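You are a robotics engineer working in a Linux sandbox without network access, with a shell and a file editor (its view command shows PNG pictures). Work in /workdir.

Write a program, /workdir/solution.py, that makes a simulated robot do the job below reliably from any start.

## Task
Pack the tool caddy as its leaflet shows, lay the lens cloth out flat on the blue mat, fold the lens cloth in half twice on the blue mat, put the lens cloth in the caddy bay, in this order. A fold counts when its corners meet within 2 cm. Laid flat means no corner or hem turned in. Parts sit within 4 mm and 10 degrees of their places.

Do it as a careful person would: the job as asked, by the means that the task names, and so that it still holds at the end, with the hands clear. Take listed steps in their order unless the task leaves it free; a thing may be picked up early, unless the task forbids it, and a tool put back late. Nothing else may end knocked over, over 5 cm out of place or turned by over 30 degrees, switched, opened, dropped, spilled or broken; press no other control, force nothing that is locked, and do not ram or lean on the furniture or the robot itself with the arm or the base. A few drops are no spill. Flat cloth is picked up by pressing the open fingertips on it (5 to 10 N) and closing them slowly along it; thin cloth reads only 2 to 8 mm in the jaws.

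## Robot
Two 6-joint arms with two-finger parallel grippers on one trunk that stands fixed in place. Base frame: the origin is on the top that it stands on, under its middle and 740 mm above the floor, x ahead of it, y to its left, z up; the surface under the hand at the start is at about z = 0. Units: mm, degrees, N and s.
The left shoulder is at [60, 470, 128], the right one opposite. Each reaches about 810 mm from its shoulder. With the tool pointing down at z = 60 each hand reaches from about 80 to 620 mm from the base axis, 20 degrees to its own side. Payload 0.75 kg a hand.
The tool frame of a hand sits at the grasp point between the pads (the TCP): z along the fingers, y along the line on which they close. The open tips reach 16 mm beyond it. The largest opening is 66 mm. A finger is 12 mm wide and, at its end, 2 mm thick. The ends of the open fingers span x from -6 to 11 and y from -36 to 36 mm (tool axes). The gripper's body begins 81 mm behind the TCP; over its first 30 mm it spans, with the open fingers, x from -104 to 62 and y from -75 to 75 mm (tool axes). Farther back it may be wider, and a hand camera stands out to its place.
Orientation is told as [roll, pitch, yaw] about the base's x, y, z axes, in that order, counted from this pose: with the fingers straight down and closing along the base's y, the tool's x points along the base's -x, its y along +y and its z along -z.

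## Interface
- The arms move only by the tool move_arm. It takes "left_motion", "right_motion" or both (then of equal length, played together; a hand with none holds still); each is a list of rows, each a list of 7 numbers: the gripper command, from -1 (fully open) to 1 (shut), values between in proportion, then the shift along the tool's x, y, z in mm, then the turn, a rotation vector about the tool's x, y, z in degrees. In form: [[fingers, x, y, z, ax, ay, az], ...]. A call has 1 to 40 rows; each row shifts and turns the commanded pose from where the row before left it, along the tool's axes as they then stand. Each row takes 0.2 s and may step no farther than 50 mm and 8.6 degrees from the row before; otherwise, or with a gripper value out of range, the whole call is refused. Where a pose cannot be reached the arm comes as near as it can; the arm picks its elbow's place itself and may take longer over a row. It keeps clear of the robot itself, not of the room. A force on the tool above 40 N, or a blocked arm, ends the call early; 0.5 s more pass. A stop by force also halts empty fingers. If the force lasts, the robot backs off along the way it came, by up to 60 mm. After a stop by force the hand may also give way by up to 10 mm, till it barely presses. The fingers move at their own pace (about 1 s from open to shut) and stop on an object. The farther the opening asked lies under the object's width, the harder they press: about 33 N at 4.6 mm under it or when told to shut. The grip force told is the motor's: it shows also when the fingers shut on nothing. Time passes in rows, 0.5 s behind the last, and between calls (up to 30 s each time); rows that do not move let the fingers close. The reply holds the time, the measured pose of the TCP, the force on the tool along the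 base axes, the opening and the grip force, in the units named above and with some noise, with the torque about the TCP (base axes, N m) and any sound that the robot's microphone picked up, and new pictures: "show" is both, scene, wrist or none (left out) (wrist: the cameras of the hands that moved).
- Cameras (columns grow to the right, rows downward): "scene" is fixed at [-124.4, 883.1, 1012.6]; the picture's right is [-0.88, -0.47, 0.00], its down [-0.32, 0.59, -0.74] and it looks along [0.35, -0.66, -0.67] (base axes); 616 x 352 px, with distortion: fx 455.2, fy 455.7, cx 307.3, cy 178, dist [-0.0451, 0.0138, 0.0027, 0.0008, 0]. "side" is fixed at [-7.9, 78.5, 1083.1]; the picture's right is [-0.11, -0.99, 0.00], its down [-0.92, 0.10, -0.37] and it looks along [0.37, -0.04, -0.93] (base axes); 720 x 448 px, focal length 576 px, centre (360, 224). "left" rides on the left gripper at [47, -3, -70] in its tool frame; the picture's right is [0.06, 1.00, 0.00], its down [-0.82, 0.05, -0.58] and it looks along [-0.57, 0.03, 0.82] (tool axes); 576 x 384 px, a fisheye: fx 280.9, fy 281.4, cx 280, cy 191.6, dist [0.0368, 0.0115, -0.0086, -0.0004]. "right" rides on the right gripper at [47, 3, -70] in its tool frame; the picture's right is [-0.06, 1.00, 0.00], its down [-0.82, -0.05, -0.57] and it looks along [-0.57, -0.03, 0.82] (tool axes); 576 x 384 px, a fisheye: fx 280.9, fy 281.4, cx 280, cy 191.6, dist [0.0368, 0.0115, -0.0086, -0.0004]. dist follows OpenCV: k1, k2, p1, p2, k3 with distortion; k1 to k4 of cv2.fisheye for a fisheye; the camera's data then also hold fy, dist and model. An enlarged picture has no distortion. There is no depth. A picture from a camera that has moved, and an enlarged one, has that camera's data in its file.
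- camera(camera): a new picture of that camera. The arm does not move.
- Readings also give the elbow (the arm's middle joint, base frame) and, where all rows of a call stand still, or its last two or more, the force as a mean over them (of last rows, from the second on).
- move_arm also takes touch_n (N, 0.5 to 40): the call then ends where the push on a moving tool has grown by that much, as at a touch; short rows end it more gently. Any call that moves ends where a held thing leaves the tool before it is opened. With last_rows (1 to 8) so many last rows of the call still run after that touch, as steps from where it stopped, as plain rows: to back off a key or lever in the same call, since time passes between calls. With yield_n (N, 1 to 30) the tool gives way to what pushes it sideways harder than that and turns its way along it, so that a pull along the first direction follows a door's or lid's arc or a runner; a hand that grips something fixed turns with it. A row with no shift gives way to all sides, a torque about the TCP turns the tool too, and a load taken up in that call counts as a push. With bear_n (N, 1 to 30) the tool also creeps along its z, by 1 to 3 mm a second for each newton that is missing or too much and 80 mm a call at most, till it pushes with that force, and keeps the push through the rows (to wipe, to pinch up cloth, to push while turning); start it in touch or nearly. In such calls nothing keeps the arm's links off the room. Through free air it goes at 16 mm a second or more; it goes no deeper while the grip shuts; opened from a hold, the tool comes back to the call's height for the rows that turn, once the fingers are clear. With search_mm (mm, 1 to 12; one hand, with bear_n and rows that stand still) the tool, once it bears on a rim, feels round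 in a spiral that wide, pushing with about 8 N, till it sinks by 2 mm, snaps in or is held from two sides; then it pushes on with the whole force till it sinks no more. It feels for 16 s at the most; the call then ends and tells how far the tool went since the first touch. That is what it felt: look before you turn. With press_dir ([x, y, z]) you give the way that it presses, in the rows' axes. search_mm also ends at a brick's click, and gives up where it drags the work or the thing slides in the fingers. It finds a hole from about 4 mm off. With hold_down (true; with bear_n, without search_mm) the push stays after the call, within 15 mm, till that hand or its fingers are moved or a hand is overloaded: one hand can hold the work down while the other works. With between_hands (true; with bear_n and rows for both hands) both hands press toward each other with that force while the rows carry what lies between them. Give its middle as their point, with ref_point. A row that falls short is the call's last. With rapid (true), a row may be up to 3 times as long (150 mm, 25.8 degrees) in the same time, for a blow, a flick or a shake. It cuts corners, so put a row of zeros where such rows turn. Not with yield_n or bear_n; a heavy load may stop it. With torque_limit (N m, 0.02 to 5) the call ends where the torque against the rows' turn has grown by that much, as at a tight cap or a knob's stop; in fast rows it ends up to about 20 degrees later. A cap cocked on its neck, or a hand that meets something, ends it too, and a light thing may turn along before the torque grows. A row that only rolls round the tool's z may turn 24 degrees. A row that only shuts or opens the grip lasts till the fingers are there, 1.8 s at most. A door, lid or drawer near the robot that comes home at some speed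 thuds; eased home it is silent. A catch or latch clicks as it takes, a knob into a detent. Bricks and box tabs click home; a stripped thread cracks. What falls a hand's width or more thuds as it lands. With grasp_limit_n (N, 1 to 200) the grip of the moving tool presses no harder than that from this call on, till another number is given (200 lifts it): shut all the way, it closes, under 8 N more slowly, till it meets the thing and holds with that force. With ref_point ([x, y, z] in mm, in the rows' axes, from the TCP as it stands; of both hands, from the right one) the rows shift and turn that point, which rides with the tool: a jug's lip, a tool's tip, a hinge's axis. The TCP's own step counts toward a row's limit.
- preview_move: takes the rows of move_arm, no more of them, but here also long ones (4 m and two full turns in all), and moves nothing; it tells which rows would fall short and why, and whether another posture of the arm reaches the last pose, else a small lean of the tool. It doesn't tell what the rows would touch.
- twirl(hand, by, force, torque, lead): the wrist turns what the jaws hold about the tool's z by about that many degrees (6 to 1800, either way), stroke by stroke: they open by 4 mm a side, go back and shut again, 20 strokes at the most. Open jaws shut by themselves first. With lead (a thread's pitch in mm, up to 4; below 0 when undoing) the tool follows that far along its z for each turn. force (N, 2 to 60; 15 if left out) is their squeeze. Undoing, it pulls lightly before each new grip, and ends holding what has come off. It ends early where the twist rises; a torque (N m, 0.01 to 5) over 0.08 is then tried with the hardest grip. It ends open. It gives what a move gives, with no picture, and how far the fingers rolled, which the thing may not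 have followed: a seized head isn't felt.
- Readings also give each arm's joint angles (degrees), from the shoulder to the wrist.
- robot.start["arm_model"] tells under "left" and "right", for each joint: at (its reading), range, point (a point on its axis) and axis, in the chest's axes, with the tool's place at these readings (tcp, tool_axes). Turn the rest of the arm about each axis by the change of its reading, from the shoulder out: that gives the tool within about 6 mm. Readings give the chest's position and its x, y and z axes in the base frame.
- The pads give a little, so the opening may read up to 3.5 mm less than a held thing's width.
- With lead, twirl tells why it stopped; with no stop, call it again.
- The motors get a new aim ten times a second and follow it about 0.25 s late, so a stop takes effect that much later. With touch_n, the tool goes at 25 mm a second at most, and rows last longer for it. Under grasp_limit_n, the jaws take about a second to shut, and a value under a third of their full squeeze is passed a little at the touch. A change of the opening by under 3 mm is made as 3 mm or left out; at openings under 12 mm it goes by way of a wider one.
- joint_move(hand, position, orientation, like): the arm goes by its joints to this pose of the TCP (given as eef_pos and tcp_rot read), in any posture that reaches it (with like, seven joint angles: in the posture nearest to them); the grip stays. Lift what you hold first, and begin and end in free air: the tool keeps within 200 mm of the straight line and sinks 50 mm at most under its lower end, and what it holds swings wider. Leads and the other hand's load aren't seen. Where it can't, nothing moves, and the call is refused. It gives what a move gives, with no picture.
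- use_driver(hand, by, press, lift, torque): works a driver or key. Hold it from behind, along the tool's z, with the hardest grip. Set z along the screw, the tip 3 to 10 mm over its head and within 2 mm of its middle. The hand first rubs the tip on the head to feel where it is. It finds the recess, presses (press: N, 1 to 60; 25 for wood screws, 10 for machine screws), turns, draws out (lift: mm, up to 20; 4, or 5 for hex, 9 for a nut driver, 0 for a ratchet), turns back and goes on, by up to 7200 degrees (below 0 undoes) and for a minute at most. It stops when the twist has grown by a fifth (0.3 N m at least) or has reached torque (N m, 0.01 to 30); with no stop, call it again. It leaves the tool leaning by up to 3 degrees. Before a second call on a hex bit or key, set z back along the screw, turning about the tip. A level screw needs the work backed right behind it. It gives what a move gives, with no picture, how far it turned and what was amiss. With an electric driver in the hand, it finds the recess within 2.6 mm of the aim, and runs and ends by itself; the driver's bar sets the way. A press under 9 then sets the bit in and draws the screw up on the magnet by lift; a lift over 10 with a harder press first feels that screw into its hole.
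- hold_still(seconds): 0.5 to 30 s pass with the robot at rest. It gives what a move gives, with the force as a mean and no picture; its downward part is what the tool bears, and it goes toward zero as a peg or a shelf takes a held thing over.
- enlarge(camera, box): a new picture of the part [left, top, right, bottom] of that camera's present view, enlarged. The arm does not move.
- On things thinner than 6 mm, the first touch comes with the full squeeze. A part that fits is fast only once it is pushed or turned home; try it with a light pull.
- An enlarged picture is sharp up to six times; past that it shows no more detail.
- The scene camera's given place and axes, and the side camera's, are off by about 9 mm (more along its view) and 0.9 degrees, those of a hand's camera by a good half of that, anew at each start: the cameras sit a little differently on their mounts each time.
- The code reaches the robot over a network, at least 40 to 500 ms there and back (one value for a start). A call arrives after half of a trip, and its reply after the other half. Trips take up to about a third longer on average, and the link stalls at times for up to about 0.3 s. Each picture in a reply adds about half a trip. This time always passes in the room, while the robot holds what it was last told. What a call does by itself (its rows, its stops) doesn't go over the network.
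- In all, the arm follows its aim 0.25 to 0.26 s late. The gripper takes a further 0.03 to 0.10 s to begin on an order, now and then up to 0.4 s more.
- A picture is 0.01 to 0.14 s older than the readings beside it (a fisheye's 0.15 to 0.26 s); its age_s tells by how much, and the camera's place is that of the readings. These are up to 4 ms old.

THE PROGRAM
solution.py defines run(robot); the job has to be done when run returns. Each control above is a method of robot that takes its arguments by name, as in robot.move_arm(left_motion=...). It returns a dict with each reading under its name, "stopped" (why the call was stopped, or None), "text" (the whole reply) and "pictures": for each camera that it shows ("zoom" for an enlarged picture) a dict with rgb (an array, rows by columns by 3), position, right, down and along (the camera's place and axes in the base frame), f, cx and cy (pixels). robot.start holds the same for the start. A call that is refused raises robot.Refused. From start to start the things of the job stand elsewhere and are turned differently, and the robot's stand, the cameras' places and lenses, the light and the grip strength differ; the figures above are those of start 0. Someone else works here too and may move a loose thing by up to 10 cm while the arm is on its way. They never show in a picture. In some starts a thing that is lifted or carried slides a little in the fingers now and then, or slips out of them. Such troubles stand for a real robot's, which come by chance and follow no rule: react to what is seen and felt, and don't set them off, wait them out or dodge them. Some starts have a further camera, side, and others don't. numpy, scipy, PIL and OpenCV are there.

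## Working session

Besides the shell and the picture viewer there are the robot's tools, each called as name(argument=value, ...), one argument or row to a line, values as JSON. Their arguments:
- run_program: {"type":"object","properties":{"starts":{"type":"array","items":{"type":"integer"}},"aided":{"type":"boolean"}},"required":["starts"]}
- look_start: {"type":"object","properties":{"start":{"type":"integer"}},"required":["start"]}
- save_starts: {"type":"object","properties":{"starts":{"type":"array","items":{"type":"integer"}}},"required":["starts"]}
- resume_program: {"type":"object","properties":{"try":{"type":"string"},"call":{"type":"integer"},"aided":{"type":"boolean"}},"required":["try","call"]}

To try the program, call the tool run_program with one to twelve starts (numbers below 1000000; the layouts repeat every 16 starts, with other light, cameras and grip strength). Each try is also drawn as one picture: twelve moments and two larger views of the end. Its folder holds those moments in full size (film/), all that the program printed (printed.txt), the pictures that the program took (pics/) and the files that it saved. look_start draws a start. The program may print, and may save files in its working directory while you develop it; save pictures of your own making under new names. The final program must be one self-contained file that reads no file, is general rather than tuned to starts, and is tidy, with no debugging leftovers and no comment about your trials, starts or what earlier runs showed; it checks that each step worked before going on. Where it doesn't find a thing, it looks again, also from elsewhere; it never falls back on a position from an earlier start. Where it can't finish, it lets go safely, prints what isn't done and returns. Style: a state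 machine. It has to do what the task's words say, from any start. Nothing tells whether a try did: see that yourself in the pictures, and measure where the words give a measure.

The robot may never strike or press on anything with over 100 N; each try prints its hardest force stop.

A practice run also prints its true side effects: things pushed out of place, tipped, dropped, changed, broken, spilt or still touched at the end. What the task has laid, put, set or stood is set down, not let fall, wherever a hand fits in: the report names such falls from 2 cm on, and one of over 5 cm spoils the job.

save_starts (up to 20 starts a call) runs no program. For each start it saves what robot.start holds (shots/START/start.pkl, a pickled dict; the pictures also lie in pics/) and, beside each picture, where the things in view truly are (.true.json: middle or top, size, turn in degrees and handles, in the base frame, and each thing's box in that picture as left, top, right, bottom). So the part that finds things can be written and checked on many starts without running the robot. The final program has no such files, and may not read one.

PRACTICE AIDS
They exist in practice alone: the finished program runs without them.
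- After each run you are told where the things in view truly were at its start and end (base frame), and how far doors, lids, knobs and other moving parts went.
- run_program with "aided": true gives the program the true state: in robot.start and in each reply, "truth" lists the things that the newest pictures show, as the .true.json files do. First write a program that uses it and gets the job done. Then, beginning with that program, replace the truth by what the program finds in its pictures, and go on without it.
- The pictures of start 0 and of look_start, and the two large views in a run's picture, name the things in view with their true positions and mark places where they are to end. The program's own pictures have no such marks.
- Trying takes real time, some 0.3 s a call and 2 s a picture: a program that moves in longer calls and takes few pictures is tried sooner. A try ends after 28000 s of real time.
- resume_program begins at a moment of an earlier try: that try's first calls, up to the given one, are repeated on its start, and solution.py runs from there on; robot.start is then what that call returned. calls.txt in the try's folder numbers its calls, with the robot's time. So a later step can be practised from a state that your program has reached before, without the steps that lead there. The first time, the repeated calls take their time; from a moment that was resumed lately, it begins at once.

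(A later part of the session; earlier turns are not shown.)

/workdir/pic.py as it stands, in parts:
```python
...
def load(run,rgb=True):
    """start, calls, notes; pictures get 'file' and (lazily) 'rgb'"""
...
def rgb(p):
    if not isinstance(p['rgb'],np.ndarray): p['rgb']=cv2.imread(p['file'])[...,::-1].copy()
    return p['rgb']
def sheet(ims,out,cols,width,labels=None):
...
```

```bash
cd /workdir; for s in 1 2 3 4 5 6 7 9 10 11 12 14; do echo "== $s"; grep -E "\] (insert|release|back_off|dropped)|stopped|FAILED" runs/018_start$s/say.txt | awk '/ insert /{sub(/.*\] insert /,""); sub(/ t=.*/,""); ins=ins" | "$0; next} / release /{sub(/.*score/,"sc"); sub(/ t=.*/,""); print ins, $0; ins=""; next} {print}' | cut -c1-200 | head -16; done
```

```text
== 1
 | black spool off [0.8 0.6 0.9] F [-0.21  0.35  2.63] sc 0.32 [-0.5  0.1  1.5  0.5 -0.1 -0. ]
 | red spool off [-0.5 -0.3  0.8] F [-0.98 -0.07  6.05] sc 0.93 [ 2.8 -1.   0.5 -2.1 -5.6  0. ]
 | tip cleaner off [-1.1 -1.   0. ] F [ 1.33 -0.09  4.18] sc 0.80 [-0.4  0.2 -1.8  0.4 -0.4 -0. ]
 | solder spool off [-0.5 -0.2  0.4] F [0.38 0.03 8.04] sc 0.83 [ 2.9  1.2 -0.9  1.7 -5.   0. ]
 | flux bottle off [0.9 0.7 1.4] F [-0.3   0.06  7.84] sc 0.90 [ 1.2 -0.4  2.2 -0.3 -0.9  0. ]
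 | right battery off [-0.4 -0.6 -0.1] F [0.7  0.67 2.47] sc 0.79 [ 2.3  0.1 -0.2 -0.6 -3.6 -0.4]
 | left battery off [ 0.9  1.2 -0.3] F [-1.03 -2.29  3.27] sc 0.98 [ 1.2 -0.8  0.2  0.3 -0.   0.1]
 | multimeter off [0.9 0.9 0.1] F [-1.32 -1.27  7.32] sc 0.79 [-0.8  0.9  0.6  0.1 -0.4 -0.1]
 | tip pack off [-1.   0.9  0.1] F [ 0.8  -0.03  4.19] sc 0.85 [-2.3  0.2  0.6  1.5  2.3  0.1]
 | solder pump off [ 0.7 -0.1  9. ] F [-0.45 -0.04  0.7 ] sc 0.87 [ 1.9  2.2 -2.9  2.7  1.4  0.6]
== 2
 | black spool off [0.8 0.2 0.7] F [1.1  0.99 2.23] sc 0.34 [ 2.4  0.5  0.4  0.9 -3.9 -0. ]
 | red spool off [-0.9 -1.2  0.3] F [0.72 0.5  3.85] sc 0.93 [ 3.1 -0.  -0.4  0.5 -6.8 -0. ]
 | tip cleaner off [-0.9 -1.3 -0.6] F [-1.12 -1.35  2.74] sc 0.81 [-0.2 -1.1 -1.7 -0.4  0.2  0. ]
 | solder spool off [-0.9 -1.6 -0.1] F [0.69 0.94 6.24] sc 0.77 [ 2.7  0.4 -1.5  0.6 -6.2  0. ]
 | flux bottle off [-0.1  0.   1.7] F [0.22 0.2  7.31] sc 0.91 [ 0.2 -0.3  2.1  0.2 -0.8  0. ]
 | right battery off [0.3 0.1 0.5] F [1.02 0.35 2.02] sc 0.77 [ 2.1 -0.8 -1.  -1.4 -2.3  0.6]
 | left battery off [-0.2  0.1 -0.1] F [1.21 0.66 2.23] sc 0.91 [-0.8  0.7  0.5  1.9  0.8  0.1]
 | multimeter off [0.3 1.2 5.1] F [-5.15 -4.41  9.79] sc 0.77 [ 1.6  0.7  6.4  0.6 -8.1  0.6]
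 | tip pack off [-0.3 -0.5  0.3] F [0.96 0.28 4.5 ] sc 0.86 [ 0.  -3.1 -1.5 -5.7  0.7  0.3]
 | solder pump off [1.  0.5 7. ] F [-0.63 -1.47  5.5 ] sc 0.86 [-3.2  0.7  3.6 -1.9  4.8  0. ]
== 3
 | black spool off [-0.8  0.1  0.6] F [0.04 0.5  2.59] sc 0.34 [-0.7 -0.7  0.6 -1.  -1.3 -0. ]
 | red spool off [0.  0.4 0.3] F [0.85 0.17 2.57] sc 0.92 [ 1.2  3.3  0.6  4.5 -1.2 -0. ]
 | tip cleaner off [-0.7 -0.3  0.8] F [0.44 0.66 1.99] sc 0.83 [-0.1 -0.1 -2.  -1.4 -0.6 -0. ]
 | solder spool off [0.1 0.2 0.6] F [0.55 0.34 6.72] sc 0.78 [ 2.6  1.9 -1.   1.9 -2.9  0. ]
 | flux bottle off [1.1 0.7 1.2] F [-0.25  0.06  5.33] sc 0.94 [ 1.3  0.2  2.4  0.2 -0.9 -0. ]
 | right battery off [0.7 1.3 0.9] F [0.06 0.15 2.28] sc 0.83 [-1.5  0.2  0.7 -0.5  1.  -0.1]
 | left battery off [0.2 0.3 0.6] F [0.44 0.25 1.85] sc 0.92 [-1.2  1.4  0.1  1.5  1.6 -0.3]
 | multimeter off [0.7 1.3 0. ] F [0.23 0.48 1.54] sc 0.82 [-0.8  0.9  0.2  0.7 -0.1 -0.2]
 | tip pack off [-0.  -0.7  1. ] F [0.14 0.43 2.27] sc 0.81 [-2.1  0.3 -0.9 -0.7  4.8  1. ]
 | solder pump off [0.5 0.3 4.6] F [0.77 0.49 2.26] sc 0.88 [ 2.9  1.8 -2.5  1.7  1.3  0.2]
== 4
 | black spool off [1.  0.8 0.3] F [0.25 0.63 2.21] sc 0.34 [ 2.   1.2  1.7  2.4 -3.1  0. ]
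 | red spool off [-0.6 -0.3  0.9] F [0.92 0.83 2.4 ] sc 0.91 [ 2.8  0.1  0.   0.2 -5.   0. ]
 | tip cleaner off [0.5 0.5 1. ] F [0.79 0.75 2.05] sc 0.85 [ 0.4  0.  -2.8  0.1  0.3  0. ]
 | solder spool off [-0.7 -1.   2.2] F [-0.23  0.11  6.49] sc 0.81 [ 2.2  2.1 -1.3  3.1 -3.8 -0. ]
 | flux bottle off [0.8 0.6 1.1] F [-0.85  0.62  3.13] sc 0.92 [ 1.  -0.3  2.3 -0.2 -1.2  0. ]
 | right battery off [0.5 0.5 0.2] F [ 0.71 -0.42  2.23] sc 0.84 [-1.7 -0.5  0.4 -0.7  1.1 -0.4]
 | left battery off [1.3 1.6 0.4] F [-0.31  0.58  2.53] sc 0.95 [-0.6  0.3  0.  -0.5  0.8  0.3]
 | multimeter off [0.6 0.5 0.3] F [0.7  1.22 4.51] sc 0.81 [-0.6  0.7  0.4  0.4 -0.2 -0. ]
[151]   call move_arm stopped: stopped in row 2 (right hand): it sank and bears again, or is held from two sides; the com
 | tip pack off [-0.2  2.2  3.8] F [ 0.57  1.36 -4.21] sc 0.93 [-0.7 -0.8 -0.  -0.7 -1.6 -0.1]
 | solder pump off [-0.2  0.2  3.1] F [1.09 0.94 7.62] sc 0.87 [ 1.9  2.  -3.2 -2.8  1.3  0.4]
== 5
 | black spool off [0.6 0.2 0.8] F [0.59 0.89 1.8 ] sc 0.32 [ 2.5  0.5  1.8  0.4 -4.4  0. ]
 | red spool off [0.4 0.2 0.4] F [1.24 1.46 1.74] sc 0.93 [ 3.   1.4  1.1  2.6 -4.4 -0. ]
 | tip cleaner off [1.3 0.3 0.3] F [0.45 0.91 1.5 ] sc 0.88 [ 2.3  0.  -2.   0.3 -1.6  0. ]
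 | solder spool off [-0.7 -1.2  0.1] F [1.73 2.81 4.74] sc 0.82 [ 1.4  2.6 -1.2  5.2 -2.5  0. ]
 | flux bottle off [0.5 0.  1. ] F [0.47 1.04 2.05] sc 0.84 [ 0.3 -0.2  1.9 -0.2 -1.5 -0. ]
 | right battery off [ 0.5  0.1 -0. ] F [-0.08  1.43  2.21] sc 0.79 [ 1.  -0.2  0.4  0.3 -1.9  0. ]
[124]   call move_arm stopped: stopped in row 2 (right hand): it sank and bears again, or is held from two sides; the com
 | left battery off [1.4 1.8 7.4] F [-0.91 -2.43 -4.58] sc 0.93 [-0.4 -1.2  1.1 -0.8  0.2 -0.6]
 | multimeter off [-0.8 -0.8  0. ] F [1.25 1.58 4.66] sc 0.79 [ 0.8 -0.5  0.5  0.7  0.  -0.1]
 | tip pack off [-0.6 -0.5  0.5] F [0.7  1.16 2.98] sc 0.85 [-2.3  0.1  0.2 -0.1  4.4  0.4]
 | solder pump off [-0.   0.7  7.9] F [ 0.49 -0.3   8.97] sc 0.80 [ 2.2 -0.3  4.5 -7.8 -0.2  0.7]
== 6
 | black spool off [-0.8 -0.8  0.1] F [0.61 0.1  2.87] sc 0.37 [-0.7 -0.   0.7  0.1 -1.5 -0. ]
 | red spool off [0.7 0.8 1. ] F [0.46 0.11 5.64] sc 0.91 [ 2.3  1.   1.2  0.8 -3.1  0. ]
 | tip cleaner off [0.6 0.3 0.4] F [1.22 0.22 4.2 ] sc 0.88 [-1.1 -1.3 -0.9 -0.4  1.8 -0. ]
 | solder spool off [ 0.2 -0.4  1. ] F [0.52 0.83 9.63] sc 0.84 [-0.  -2.3  0.6 -3.7  1.1  0. ]
 | flux bottle off [0.6 0.9 2. ] F [0.35 0.29 6.8 ] sc 0.90 [ 0.9 -0.3  2.3 -0.6  0.2 -0. ]
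 | right battery off [0.3 0.6 0.4] F [0.42 0.27 2.26] sc 0.82 [-2.1 -1.3  0.6 -1.8  2.6 -0. ]
 | left battery off [-0.2 -0.4  0.5] F [0.74 1.34 2.11] sc 0.91 [ 0.1 -0.8  0.  -2.  -0.8 -0.3]
 | multimeter off [-0.3 -0.6  0.3] F [0.4  1.47 5.92] sc 0.79 [ 1.  -0.   0.4  0.6  0.2 -0.1]
 | tip pack off [-0.8 -0.4  0.6] F [-0.15  0.25  7.95] sc 0.85 [-0.4 -2.5 -1.2 -5.3  0.1  0.3]
 | solder pump off [-0.1 -0.   8.1] F [-0.41  0.94  0.71] sc 0.80 [-0.6  1.2  2.3 -1.5  0.6 -0.5]
== 7
[31]   call move_arm stopped: OUT OF REACH
[33]   call move_arm stopped: OUT OF REACH
[36] back_off black spool  t=130 cpu=0.0
[37]   call move_arm stopped: OUT OF REACH
[39]   call move_arm stopped: OUT OF REACH
[42] back_off black spool  t=140 cpu=0.0
[43]   call move_arm stopped: OUT OF REACH
[45]   call move_arm stopped: OUT OF REACH
[48] back_off black spool  t=150 cpu=0.0
[50]   call move_arm stopped: OUT OF REACH
[53] back_off black spool  t=160 cpu=0.0
[55]   call move_arm stopped: OUT OF REACH
[58] back_off black spool  t=169 cpu=0.0
[60]   call move_arm stopped: OUT OF REACH
[63] back_off black spool  t=178 cpu=0.0
[64]   call move_arm stopped: OUT OF REACH
== 9
 | black spool off [-1.3 -0.6  0.3] F [0.85 0.85 1.98] sc 0.26 [ 0.2 -1.7 -1.3  4.4 -2.3  0. ]
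 | red spool off [-1.1 -0.8  0.3] F [1.23 1.02 6.57] sc 0.92 [ 0.2  2.6  0.2  5.8 -2.4  0. ]
 | tip cleaner off [-0.5 -1.2  1.1] F [1.79 1.48 2.51] sc 0.84 [-0.6  0.2 -2.1  0.5 -0.1  0. ]
 | solder spool off [-1.  -1.  -0.1] F [0.35 0.78 4.47] sc 0.82 [ 1.9  1.8 -1.   3.5 -4.4 -0. ]
 | flux bottle off [0.1 0.2 1.8] F [0.36 0.39 8.04] sc 0.92 [ 0.   0.2  2.2  0.2 -0.7 -0. ]
 | right battery off [-0.8 -0.6  0.4] F [0.66 0.57 2.09] sc 0.83 [-2.4  0.  -0.   1.   3.7 -0.2]
 | left battery off [ 0.5 -0.2  0.3] F [0.48 0.91 2.32] sc 0.88 [ 0.3 -0.3  1.1  0.1 -0.9  0.4]
 | multimeter off [ 0.4 -0.3 -0.3] F [0.87 1.05 2.13] sc 0.78 [0.  0.7 0.1 0.4 0.5 0.1]
 | tip pack off [-0.1  0.7  0.7] F [0.58 0.68 2.56] sc 0.89 [ 0.2 -2.4 -1.3 -4.6  1.   0.3]
 | solder pump off [ 0.6 -0.   6.2] F [0.45 1.   2.62] sc 0.88 [ 1.1  1.5 -5.6 -2.3  3.1  0.9]
== 10
 | black spool off [1.1 1.  0.4] F [0.4  0.18 2.18] sc 0.29 [-1.3 -0.2 -1.3 -0.4 -2.9 -0. ]
 | red spool off [ 1.   1.  -0.1] F [ 0.73 -0.71  5.38] sc 0.94 [ 3.   1.6  1.2  2.8 -4.   0. ]
 | tip cleaner off [-0.3 -1.1 -0.5] F [0.36 0.56 4.28] sc 0.80 [-0.4 -0.5 -0.6  0.7  0.6 -0. ]
 | solder spool off [ 0.6 -0.7  0.5] F [0.26 0.66 5.44] sc 0.82 [ 1.5  3.5 -1.1  4.9 -1.  -0. ]
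 | flux bottle off [1.1 0.7 1.2] F [-1.47 -0.32  7.86] sc 0.91 [ 1.6  0.2  2.3  0.3 -1.1 -0. ]
 | right battery off [-0.1 -0.5 -0.1] F [-0.07  0.5   2.09] sc 0.76 [-0.1 -0.5  1.1 -0.4  1.5 -0.3]
 | left battery off [0.5 0.4 0.2] F [0.05 0.2  1.77] sc 0.93 [-0.4  0.8  0.9  1.7  1.2  0. ]
 | multimeter off [ 0.8 -0.4 -0.2] F [-0.05  0.23  2.84] sc 0.77 [ 0.7  1.   0.3  0.6  0.1 -0.1]
 | tip pack off [-1.1 -1.6 -1. ] F [-0.04 -0.23  2.66] sc 0.88 [-3.6  0.6  4.5 -1.4  2.5  0.6]
 | solder pump off [-0.2  0.1  8.8] F [-0.3  0.4  1. ] sc 0.87 [ 1.8  0.6 -1.3 -4.7  0.3  0.4]
== 11
 | black spool off [0.3 0.6 0.3] F [1.12 0.87 1.95] sc 0.28 [-0.2 -1.8 -0.5  2.4 -3.5  0. ]
 | red spool off [ 0.6 -0.2  0.3] F [1.08 0.56 2.61] sc 0.81 [ 0.5 -0.3  2.2  0.7 -1.1 -0. ]
 | tip cleaner off [ 0.1 -0.6  0.8] F [0.72 1.26 1.34] sc 0.87 [ 0.7  1.1 -1.1  1.2 -1.4 -0. ]
 | solder spool off [-0.7 -1.   0.5] F [1.18 1.44 8.51] sc 0.81 [ 2.2  1.7  0.1  3.3 -5.1 -0. ]
 | flux bottle off [0.  1.  1.1] F [1.17 0.38 9.38] sc 0.88 [ 0.5  0.9  2.3  0.1 -0.7  0. ]
 | right battery off [-0.8 -0.8 -0.4] F [0.72 1.12 6.55] sc 0.76 [ 0.3  0.4  0.8 -0.1 -1.8  0.2]
 | left battery off [ 0.3  0.9 -0.7] F [0.87 0.85 7.11] sc 0.88 [-2.1  1.   1.5  1.5  2.6  0.3]
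 | multimeter off [-0.7 -1.4  0.3] F [1.04 2.06 1.76] sc 0.77 [ 1.  -0.7  0.5  0.2  0.1 -0. ]
 | tip pack off [0.7 0.9 0.5] F [0.26 0.89 2.05] sc 0.85 [-2.3  1.3 -0.4  0.4  2.3  0.1]
 | solder pump off [0.3 0.7 8.3] F [-0.15 -0.92 -0.21] sc 0.84 [ 2.8  1.  -0.5 -2.1  0.5  0.8]
== 12
 | black spool off [-0.2  0.7  0.6] F [1.05 0.63 2.07] sc 0.61 [ 1.5  0.1  3.7  0.6  1.3 -0. ]
 | red spool off [-0.6 -0.4  0.6] F [0.85 0.98 2.28] sc 0.93 [ 3.2  0.5 -0.1  1.4 -5.7 -0. ]
 | tip cleaner off [-0.3 -0.  -0.1] F [0.67 0.85 4.89] sc 0.81 [ 2.   0.3 -3.1 -0.2 -1.7  0. ]
 | solder spool off [0.1 1.8 3.9] F [ 1.08  0.94 13.92] sc 0.83 [ 2.6  0.2 -0.1 -1.1 -2.  -0. ]
 | flux bottle off [0.8 1.1 1.4] F [-0.51 -0.82 10.6 ] sc 0.90 [ 1.3  0.8  2.   0.3 -1.   0. ]
 | right battery off [0.8 0.8 0.7] F [0.61 1.06 1.75] sc 0.83 [ 2.2 -0.4 -0.1  0.4 -2.   0.1]
 | left battery off [-1.2 -0.6  0.1] F [-0.18  0.36  1.77] sc 0.93 [ 0.4  0.1 -0.8 -1.  -0.9 -0.2]
 | multimeter off [-0.7 -0.9  0.2] F [0.87 0.99 1.57] sc 0.92 [ 0.7 -0.7 -0.1  0.2 -0.2 -0.1]
 | tip pack off [-0.2 -0.9  0.1] F [0.3  0.59 4.85] sc 0.86 [-0.3 -3.  -0.9 -5.2 -0.3  0.3]
 | solder pump off [-0.8 -2.2  5.9] F [1.33 1.59 6.97] sc 0.84 [ 2.5  0.2 -5.3 -1.   2.2  0.7]
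== 14
 | black spool off [0.7 0.7 0.8] F [0.37 0.46 1.99] sc 0.32 [ 2.4  0.7 -0.6  0.8 -4.2 -0. ]
 | red spool off [0.9 0.6 1. ] F [-1.13 -0.6   2.3 ] sc 0.90 [ 2.  -1.1  0.9 -1.1 -2.5 -0. ]
 | tip cleaner off [-0.2  0.3  0.3] F [1.   0.61 1.84] sc 0.87 [ 2.   0.5 -2.5 -0.3 -1.6 -0. ]
 | solder spool off [-1.5 -0.4  0.4] F [1.55 0.82 7.29] sc 0.83 [ 1.2  2.5 -1.5  4.2 -3.3 -0. ]
 | flux bottle off [0.2 1.  1.1] F [-0.65 -1.46  9.48] sc 0.89 [ 0.4  0.9  1.9  0.  -0.6 -0. ]
[117]   call move_arm stopped: stopped in row 2 (right hand): it sank and bears again, or is held from two sides; the com
 | right battery off [1.6 0.8 3.3] F [-2.95 -0.52 -4.55] sc 0.81 [-1.1  0.5  0.3 -0.3  0.5 -0.5]
[127] dropped left battery  t=367 cpu=0.0
[129] back_off left battery  t=371 cpu=0.0
[227] FAILED a part for the caddy cannot be found
```

```bash
cd /workdir; cat pic.py calls.py; grep -n "" runs/018_start12/say.txt | sed -n 1,28p | cut -c1-200; echo; grep -B14 "release tip pack" runs/018_start10/say.txt | cut -c1-200; python3 - <<'E'
import pickle
s,calls,notes=pickle.load(open('runs/018_start7/log.pkl','rb'))
for i in (30,32): print(calls[i][2]['text'][:900]); print()
E
```

```text
import sys,glob,pickle,os,cv2,numpy as np
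def load(run,rgb=True):
    """start, calls, notes; pictures get 'file' and (lazily) 'rgb'"""
    d=run if os.path.isdir(run) else 'runs/'+run
    st,calls,notes=pickle.load(open(d+'/log.pkl','rb'))
    files={}
    for f in sorted(glob.glob(d+'/pics/*.png'),key=lambda f:int(os.path.basename(f).split('_')[0])):
        n,cam=os.path.basename(f)[:-4].split('_',1); files.setdefault(cam,[]).append(f)
    need={}
    for c in calls:
        for cam,p in c[2]['pictures'].items(): need.setdefault(cam,[]).append(p)
    for cam,ps in need.items():
        for p,f in zip(ps,files[cam][-len(ps):]): p['file']=f
    return st,calls,notes
def rgb(p):
    if not isinstance(p['rgb'],np.ndarray): p['rgb']=cv2.imread(p['file'])[...,::-1].copy()
    return p['rgb']
def sheet(ims,out,cols,width,labels=None):
    cell=width//cols; rs=[cv2.resize(i,(cell,int(i.shape[0]*cell/i.shape[1])),interpolation=cv2.INTER_AREA if cell<i.shape[1] else cv2.INTER_CUBIC) for i in ims]
    rows=[]
    for k in range(0,len(rs),cols):
        h=max(i.shape[0] for i in rs[k:k+cols]); row=np.zeros((h,cell*cols,3),np.uint8)
        for j,i in enumerate(rs[k:k+cols]):
            row[:i.shape[0],j*cell:(j+1)*cell]=i
            if labels: cv2.putText(row,str(labels[k+j]),(j*cell+4,14),0,0.5,(255,0,255),1)
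        rows.append(row)
    cv2.imwrite(out,np.vstack(rows)[...,::-1])
if __name__=='__main__':   # pic.py run cols width sel...   sel: N | A-B | cam:A-B
    out='tmp/a.png'
    if os.path.exists(out): os.remove(out)
    st,calls,notes=load(sys.argv[1]); ims=[];lab=[]
    for s in sys.argv[4:]:
        cam,_,s=s.rpartition(':'); a,_,b=s.partition('-')
        for n in range(int(a),min(int(b or a),len(calls))+1):
            for c,p in calls[n-1][2]['pictures'].items():
                if not cam or c in cam.split(','): ims.append(rgb(p)); lab.append(f'{n} {c}')
    print(len(ims),'pictures'); sheet(ims,out,int(sys.argv[2]),int(sys.argv[3]),lab)
import sys,pic,pickle
from lib import *
np.set_printoptions(suppress=True,precision=1,linewidth=200)
st,calls,notes=pic.load(sys.argv[1]); a,b=map(int,sys.argv[2].split('-'))
sn=[n for n in notes if n[1]=='snap']
cal=Calibration.__new__(Calibration); cal.__dict__.update(pickle.loads(sn[0][2])['cal'])
for n in range(a,min(b,len(calls))+1):
    name,kw,r=calls[n-1]
    if 'left_eef_pos' not in r: continue
    out=f"{n} {name} t={r['time_s']}"
    for s in ('left','right'):
        if s+'_motion' in kw or kw.get('hand')==s:
            T=cal.tool(s,backward(cal.shoulder[s],read_pose(r,s)))
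            out+=f" | {s[0]}{len(kw.get(s+'_motion',()))} tip{apply(T,TIP)} z{T[:3,2].round(2).tolist()} F{np.array(r[s+'_force'])} o{r[s+'_grip_width']}"
    print(out,(r['stopped'] or '')[:60])
1:[27]     seen False 0.00 0.00 0.83 0.00 0.00 0.93 0.00 0.91 0.00 0.00
2:[28]     seen False 0.93 0.90 0.86 0.86 0.86 0.94 0.91 0.91 0.95 0.00
3:[29]     seen False 0.93 0.90 0.95 0.86 0.86 0.94 0.91 0.91 0.95 0.76
4:[29] survey None  t=124 cpu=4.3
5:[29] choose black spool at [ 329.5 -396.6   -0.2] yaw 15 lean 0 open 48 seat twist -8 t=124 cpu=0.2
6:[30]     seen True 0.93 0.90 0.95 0.86 0.86 0.95 0.96 0.91 0.97 0.76
7:[30] approach black spool at [ 329.4 -396.3   -0.2] yaw 15 lean 0 open 48 seat twist -8 t=128 cpu=0.4
8:[31]     settle True [0.8 0.8 1.4] [-0.1  0.4  0.2]
9:[32]     held [0.91 0.94] in_hand [ 1.7  0.  25.3] [-0.01 -0.   -1.  ] open 30.4 off [ -35.9 -174.   -12.3]
10:[32] take black spool  t=134 cpu=0.1
11:[33]     caddy (273, 0.99, array([-0.1,  0. , -0.2,  0. , -0. , -0. ])) bias [ 0.1 -0.   0.1]
12:[33]     held [0.3  0.59 0.29] in_hand [22.2  0.7 44.2] [-0.2  -0.01 -0.98] open 30.4 off [-1.3 -0.9 13.2]
13:[33] carry black spool  t=138 cpu=0.2
14:[34]     caddy (276, 1.0, array([ 0.4,  0.3,  0. ,  0.1, -0.1,  0. ])) bias [-0.2 -0.1  0.1]
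15:[34]     held [0.6  0.63 0.61] in_hand [24.3  0.7 44.3] [-0.2  -0.01 -0.98] open 30.4 off [-1.6 -1.1 15.2]
16:[38]     settle True [-0.1  0.   0.1] [ 0.   0.  -0.1]
17:[38] align black spool off [-0.1  0.1 15.7] F [ 2.1  0.7 -0.9] t=148 cpu=0.2
18:[40] insert black spool off [-0.2  0.7  0.6] F [1.05 0.63 2.07] t=152 cpu=0.0
19:[43]     caddy (311, 0.99, array([ 0.7,  0.7,  0.2,  0.1, -0. ,  0. ])) bias [-0.1 -0.1 -0. ]
20:[43] release black spool score 0.61 [ 1.5  0.1  3.7  0.6  1.3 -0. ] t=158 cpu=0.1
21:[43] choose red spool at [ 530.  -309.8   -0.2] yaw 15 lean 0 open 48 seat twist -3 t=158 cpu=0.3
22:[44]     seen True 0.93 0.95 0.86 0.86 0.95 1.00 0.91 0.97 0.76
23:[44] approach red spool at [ 527.1 -311.1   -0.7] yaw 15 lean 0 open 48 seat twist -3 t=162 cpu=0.4
24:[45]     settle True [-0.1 -0.6 -0.4] [ 0.  -0.2 -0. ]
25:[46]     held [0.93 0.97] in_hand [ 0.2 -0.1 23.6] [ 0.01 -0.   -1.  ] open 30.4 off [ 161.3 -138.5  -12.9]
26:[46] take red spool  t=168 cpu=0.1
27:[47]     caddy (229, 0.99, array([-0.4, -0.7, -0.3,  0. ,  0. , -0. ])) bias [0.1 0.3 0.2]
28:[47]     held [0.82] in_hand [ 0.4  0.1 23.5] [ 0. -0. -1.] open 30.4 off [15.5 14.  32.4]

[141]     held [0.96 0.95] in_hand [10.6 -0.2 27. ] [-0.3   0.   -0.95] open 23.0 off [ 438.8 -347.9  -12.4]
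[141] take tip pack  t=386 cpu=0.1
[142]     caddy None bias [-0.  0. -0.]
[142]     held [0.75 0.73 0.75] in_hand [10.2 -0.2 27.5] [-0.3   0.   -0.95] open 23.0 off [-2.9 16.8 91. ]
[142] carry tip pack  t=394 cpu=1.3
[143]     caddy (41, 0.93, array([-0.7, -0.1, -0.1, -0. ,  0. ,  0.1])) bias [0.2 0.1 0. ]
[143]     held [0.75 0.77 0.75] in_hand [10.9  0.1 26.6] [-0.31  0.   -0.95] open 23.0 off [-0.5 -2.2 15.9]
[146]     settle True [0.3 0.2 0.8] [-0.1  0.3  0. ]
[147]     caddy (43, 0.91, array([-0.3,  0. , -0. ,  0. ,  0. ,  0.1])) bias [0.1 0.1 0. ]
[147]     held [0.71 0.78 0.71] in_hand [11.5  0.1 40. ] [-0.17  0.   -0.98] open 23.0 off [0.2 4.1 3.4]
[152]     settle False [-0.2 -0.2 -0.2] [ 0.2 -0.1 -0. ]
[152] align tip pack off [-0.3 -0.3 15.4] F [-0.8  0.6 -2.7] t=411 cpu=0.3
[154] insert tip pack off [-1.1 -1.6 -1. ] F [-0.04 -0.23  2.66] t=414 cpu=0.0
[157]     caddy (51, 0.94, array([-0.7, -0.6, -0.2, -0. ,  0. , -0.2])) bias [0.1 0.1 0.1]
[157] release tip pack score 0.88 [-3.6  0.6  4.5 -1.4  2.5  0.6] t=420 cpu=0.1
time_s: 123.4
left_eef_pos: [298.1, 428.1, 212.9]
left_tcp_rot: [-3.0, 0.2, 1.6]
left_force: [0.9, -0.5, -0.3]
left_torque: [0.01, -0.01, -0.03]
left_grip_width: 65.6
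left_grip_force: 0.0
left_joint angles: [7.5, -22.4, 0.0, 115.4, 3.0, 86.8, 9.0]
left_elbow: [1.1, 478.0, 428.0]
right_eef_pos: [115.1, -355.9, 89.6]
right_tcp_rot: [1.6, 7.1, 58.2]
right_force: [-0.4, 0.0, 4.1]
right_torque: [-0.08, 0.05, 0.01]
right_grip_width: 49.8
right_grip_force: 0.0
right_joint angles: [61.1, -35.2, 0.0, 148.7, 2.1, 73.5, 2.3]
right_elbow: [-0.1, -579.0, 407.0]
right hand out of reach, approached as far as the arm can: row 15 (row 15: the arm would meet the robot's body; short by 11.0 mm and 0.0 degrees)
right joints allow a turn about the tool's z of: [0.0, -40.0]
chest position: [0.0, -0.1, 127.9]
chest axes: [[1.0, 0.0, 0.0], [0.0, 1.0, 0.0], [0.0, 0.0, 1.0]]

time_s: 126.2
left_eef_pos: [298.1, 428.2, 212.9]
left_tcp_rot: [-3.0, 0.2, 1.6]
left_force: [-0.3, 0.4, -0.3]
left_torque: [-0.02, -0.02, 0.02]
left_grip_width: 65.6
left_grip_force: 0.0
left_joint angles: [7.5, -22.4, 0.0, 115.4, 3.0, 86.8, 9.0]
left_elbow: [1.1, 478.0, 428.0]
right_eef_pos: [114.4, -355.0, 85.3]
right_tcp_rot: [1.9, 6.4, 57.8]
right_force: [-0.4, 0.1, 2.9]
right_torque: [-0.11, 0.07, -0.03]
right_grip_width: 49.8
right_grip_force: 0.0
right_joint angles: [61.1, -35.2, 0.0, 149.6, 2.4, 72.0, 2.4]
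right_elbow: [0.2, -579.0, 408.1]
right hand out of reach, approached as far as the arm can: row 2 (row 2: the arm would meet the robot's body; short by 5.0 mm and 0.0 degrees)
right joints allow a turn about the tool's z of: [0.0, -40.0]
chest position: [0.0, -0.1, 127.9]
chest axes: [[1.0, 0.0, 0.0], [0.0, 1.0, 0.0], [0.0, 0.0, 1.0]]
```

```bash
cd /workdir; sed -n '/release right battery/,$p' runs/018_start14/say.txt | head -40 | cut -c1-200
```

```text
[122] release right battery score 0.81 [-1.1  0.5  0.3 -0.3  0.5 -0.5] t=347 cpu=0.2
[122] choose left battery at [ 634.4 -441.2    0. ] yaw 97 lean 0 open 42 seat twist -33 t=347 cpu=0.1
[123]     seen True 0.99 0.91 0.92 0.85
[123] approach left battery at [ 633.7 -442.    -0.1] yaw 97 lean 0 open 42 seat twist -33 t=352 cpu=0.1
[124]     settle True [0.4 0.3 1.2] [-0.1 -0.   0.5]
[125]     held [0.98 0.97] in_hand [ 0.8 -0.4 32. ] [ 0.  0. -1.] open 24.9 off [ 338.1 -288.1  -11.5]
[125] take left battery  t=357 cpu=0.1
[126]     caddy (143, 1.0, array([ 0.3,  0.5, -0.2, -0. , -0. , -0. ])) bias [-0.1 -0.2  0.2]
[126]     held [0.95] in_hand [ 0.5 -0.3 34.5] [ 0.02  0.01 -1.  ] open 24.9 off [ 0.3 21.  44. ]
[126] carry left battery  t=363 cpu=0.4
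[127]     caddy (119, 1.0, array([-0.1,  0.1, -0.1, -0. ,  0. , -0. ])) bias [ 0.  -0.1  0. ]
[127]     held [0.58 0.93 0.62] in_hand [-0.   0.3 52.3] [ 0.02 -0.01 -1.  ] open 18.2 off [ 0.5  1.5 -0.1]
[127] align left battery off [ 0.5  1.5 -0.1] F [ 0.4 -0.3  5. ] t=367 cpu=0.2
[127] dropped left battery  t=367 cpu=0.0
[129] back_off left battery  t=371 cpu=0.0
[129] choose left battery  t=371 cpu=0.0
[130]     seen False 0.00 0.91 0.92 0.85
[131]     seen False 0.00 0.91 0.92 0.85
[132]     seen False 0.00 0.91 0.92 0.85
[133]     seen False 0.00 0.91 0.92 0.85
[134]     seen False 0.00 0.91 0.92 0.85
[135]     seen False 0.00 0.91 0.92 0.87
[136]     seen False 0.00 0.91 0.92 0.87
[137]     seen False 0.00 0.91 0.92 0.87
[138]     seen False 0.00 0.91 0.92 0.87
[139]     seen False 0.00 0.91 0.92 0.87
[140]     seen False 0.00 0.91 0.92 0.90
[141]     seen False 0.00 0.94 0.92 0.90
[142]     seen False 0.00 0.94 0.92 0.90
[143]     seen False 0.00 0.94 0.92 0.90
[143] survey None  t=434 cpu=5.5
[144]     seen False 0.00 0.94 0.92 0.90
[145]     seen False 0.00 0.94 0.92 0.90
[146]     seen False 0.00 0.94 0.92 0.90
[147]     seen False 0.00 0.94 0.92 0.90
[148]     seen False 0.00 0.94 0.92 0.90
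[149]     seen False 0.00 0.94 0.92 0.90
[150]     seen False 0.00 0.94 0.92 0.90
[151]     seen False 0.00 0.94 0.92 0.90
[152]     seen False 0.00 0.94 0.92 0.90
```

```bash
cd /workdir; python3 - <<'E'
import pic
ims=[];lab=[]
for run,ns in (('018_start12',(32,33,34,43)),('018_start10',(141,143,147,157)),('018_start14',(125,126,127,130))):
    st,calls,notes=pic.load(run)
    for n in ns:
        ims.append(pic.rgb(calls[n-1][2]['pictures']['right'])); lab.append(f'{run[4:]} {n}')
pic.sheet(ims,'tmp/a.png',4,1760,lab)
E
```

```text
(no output)
```

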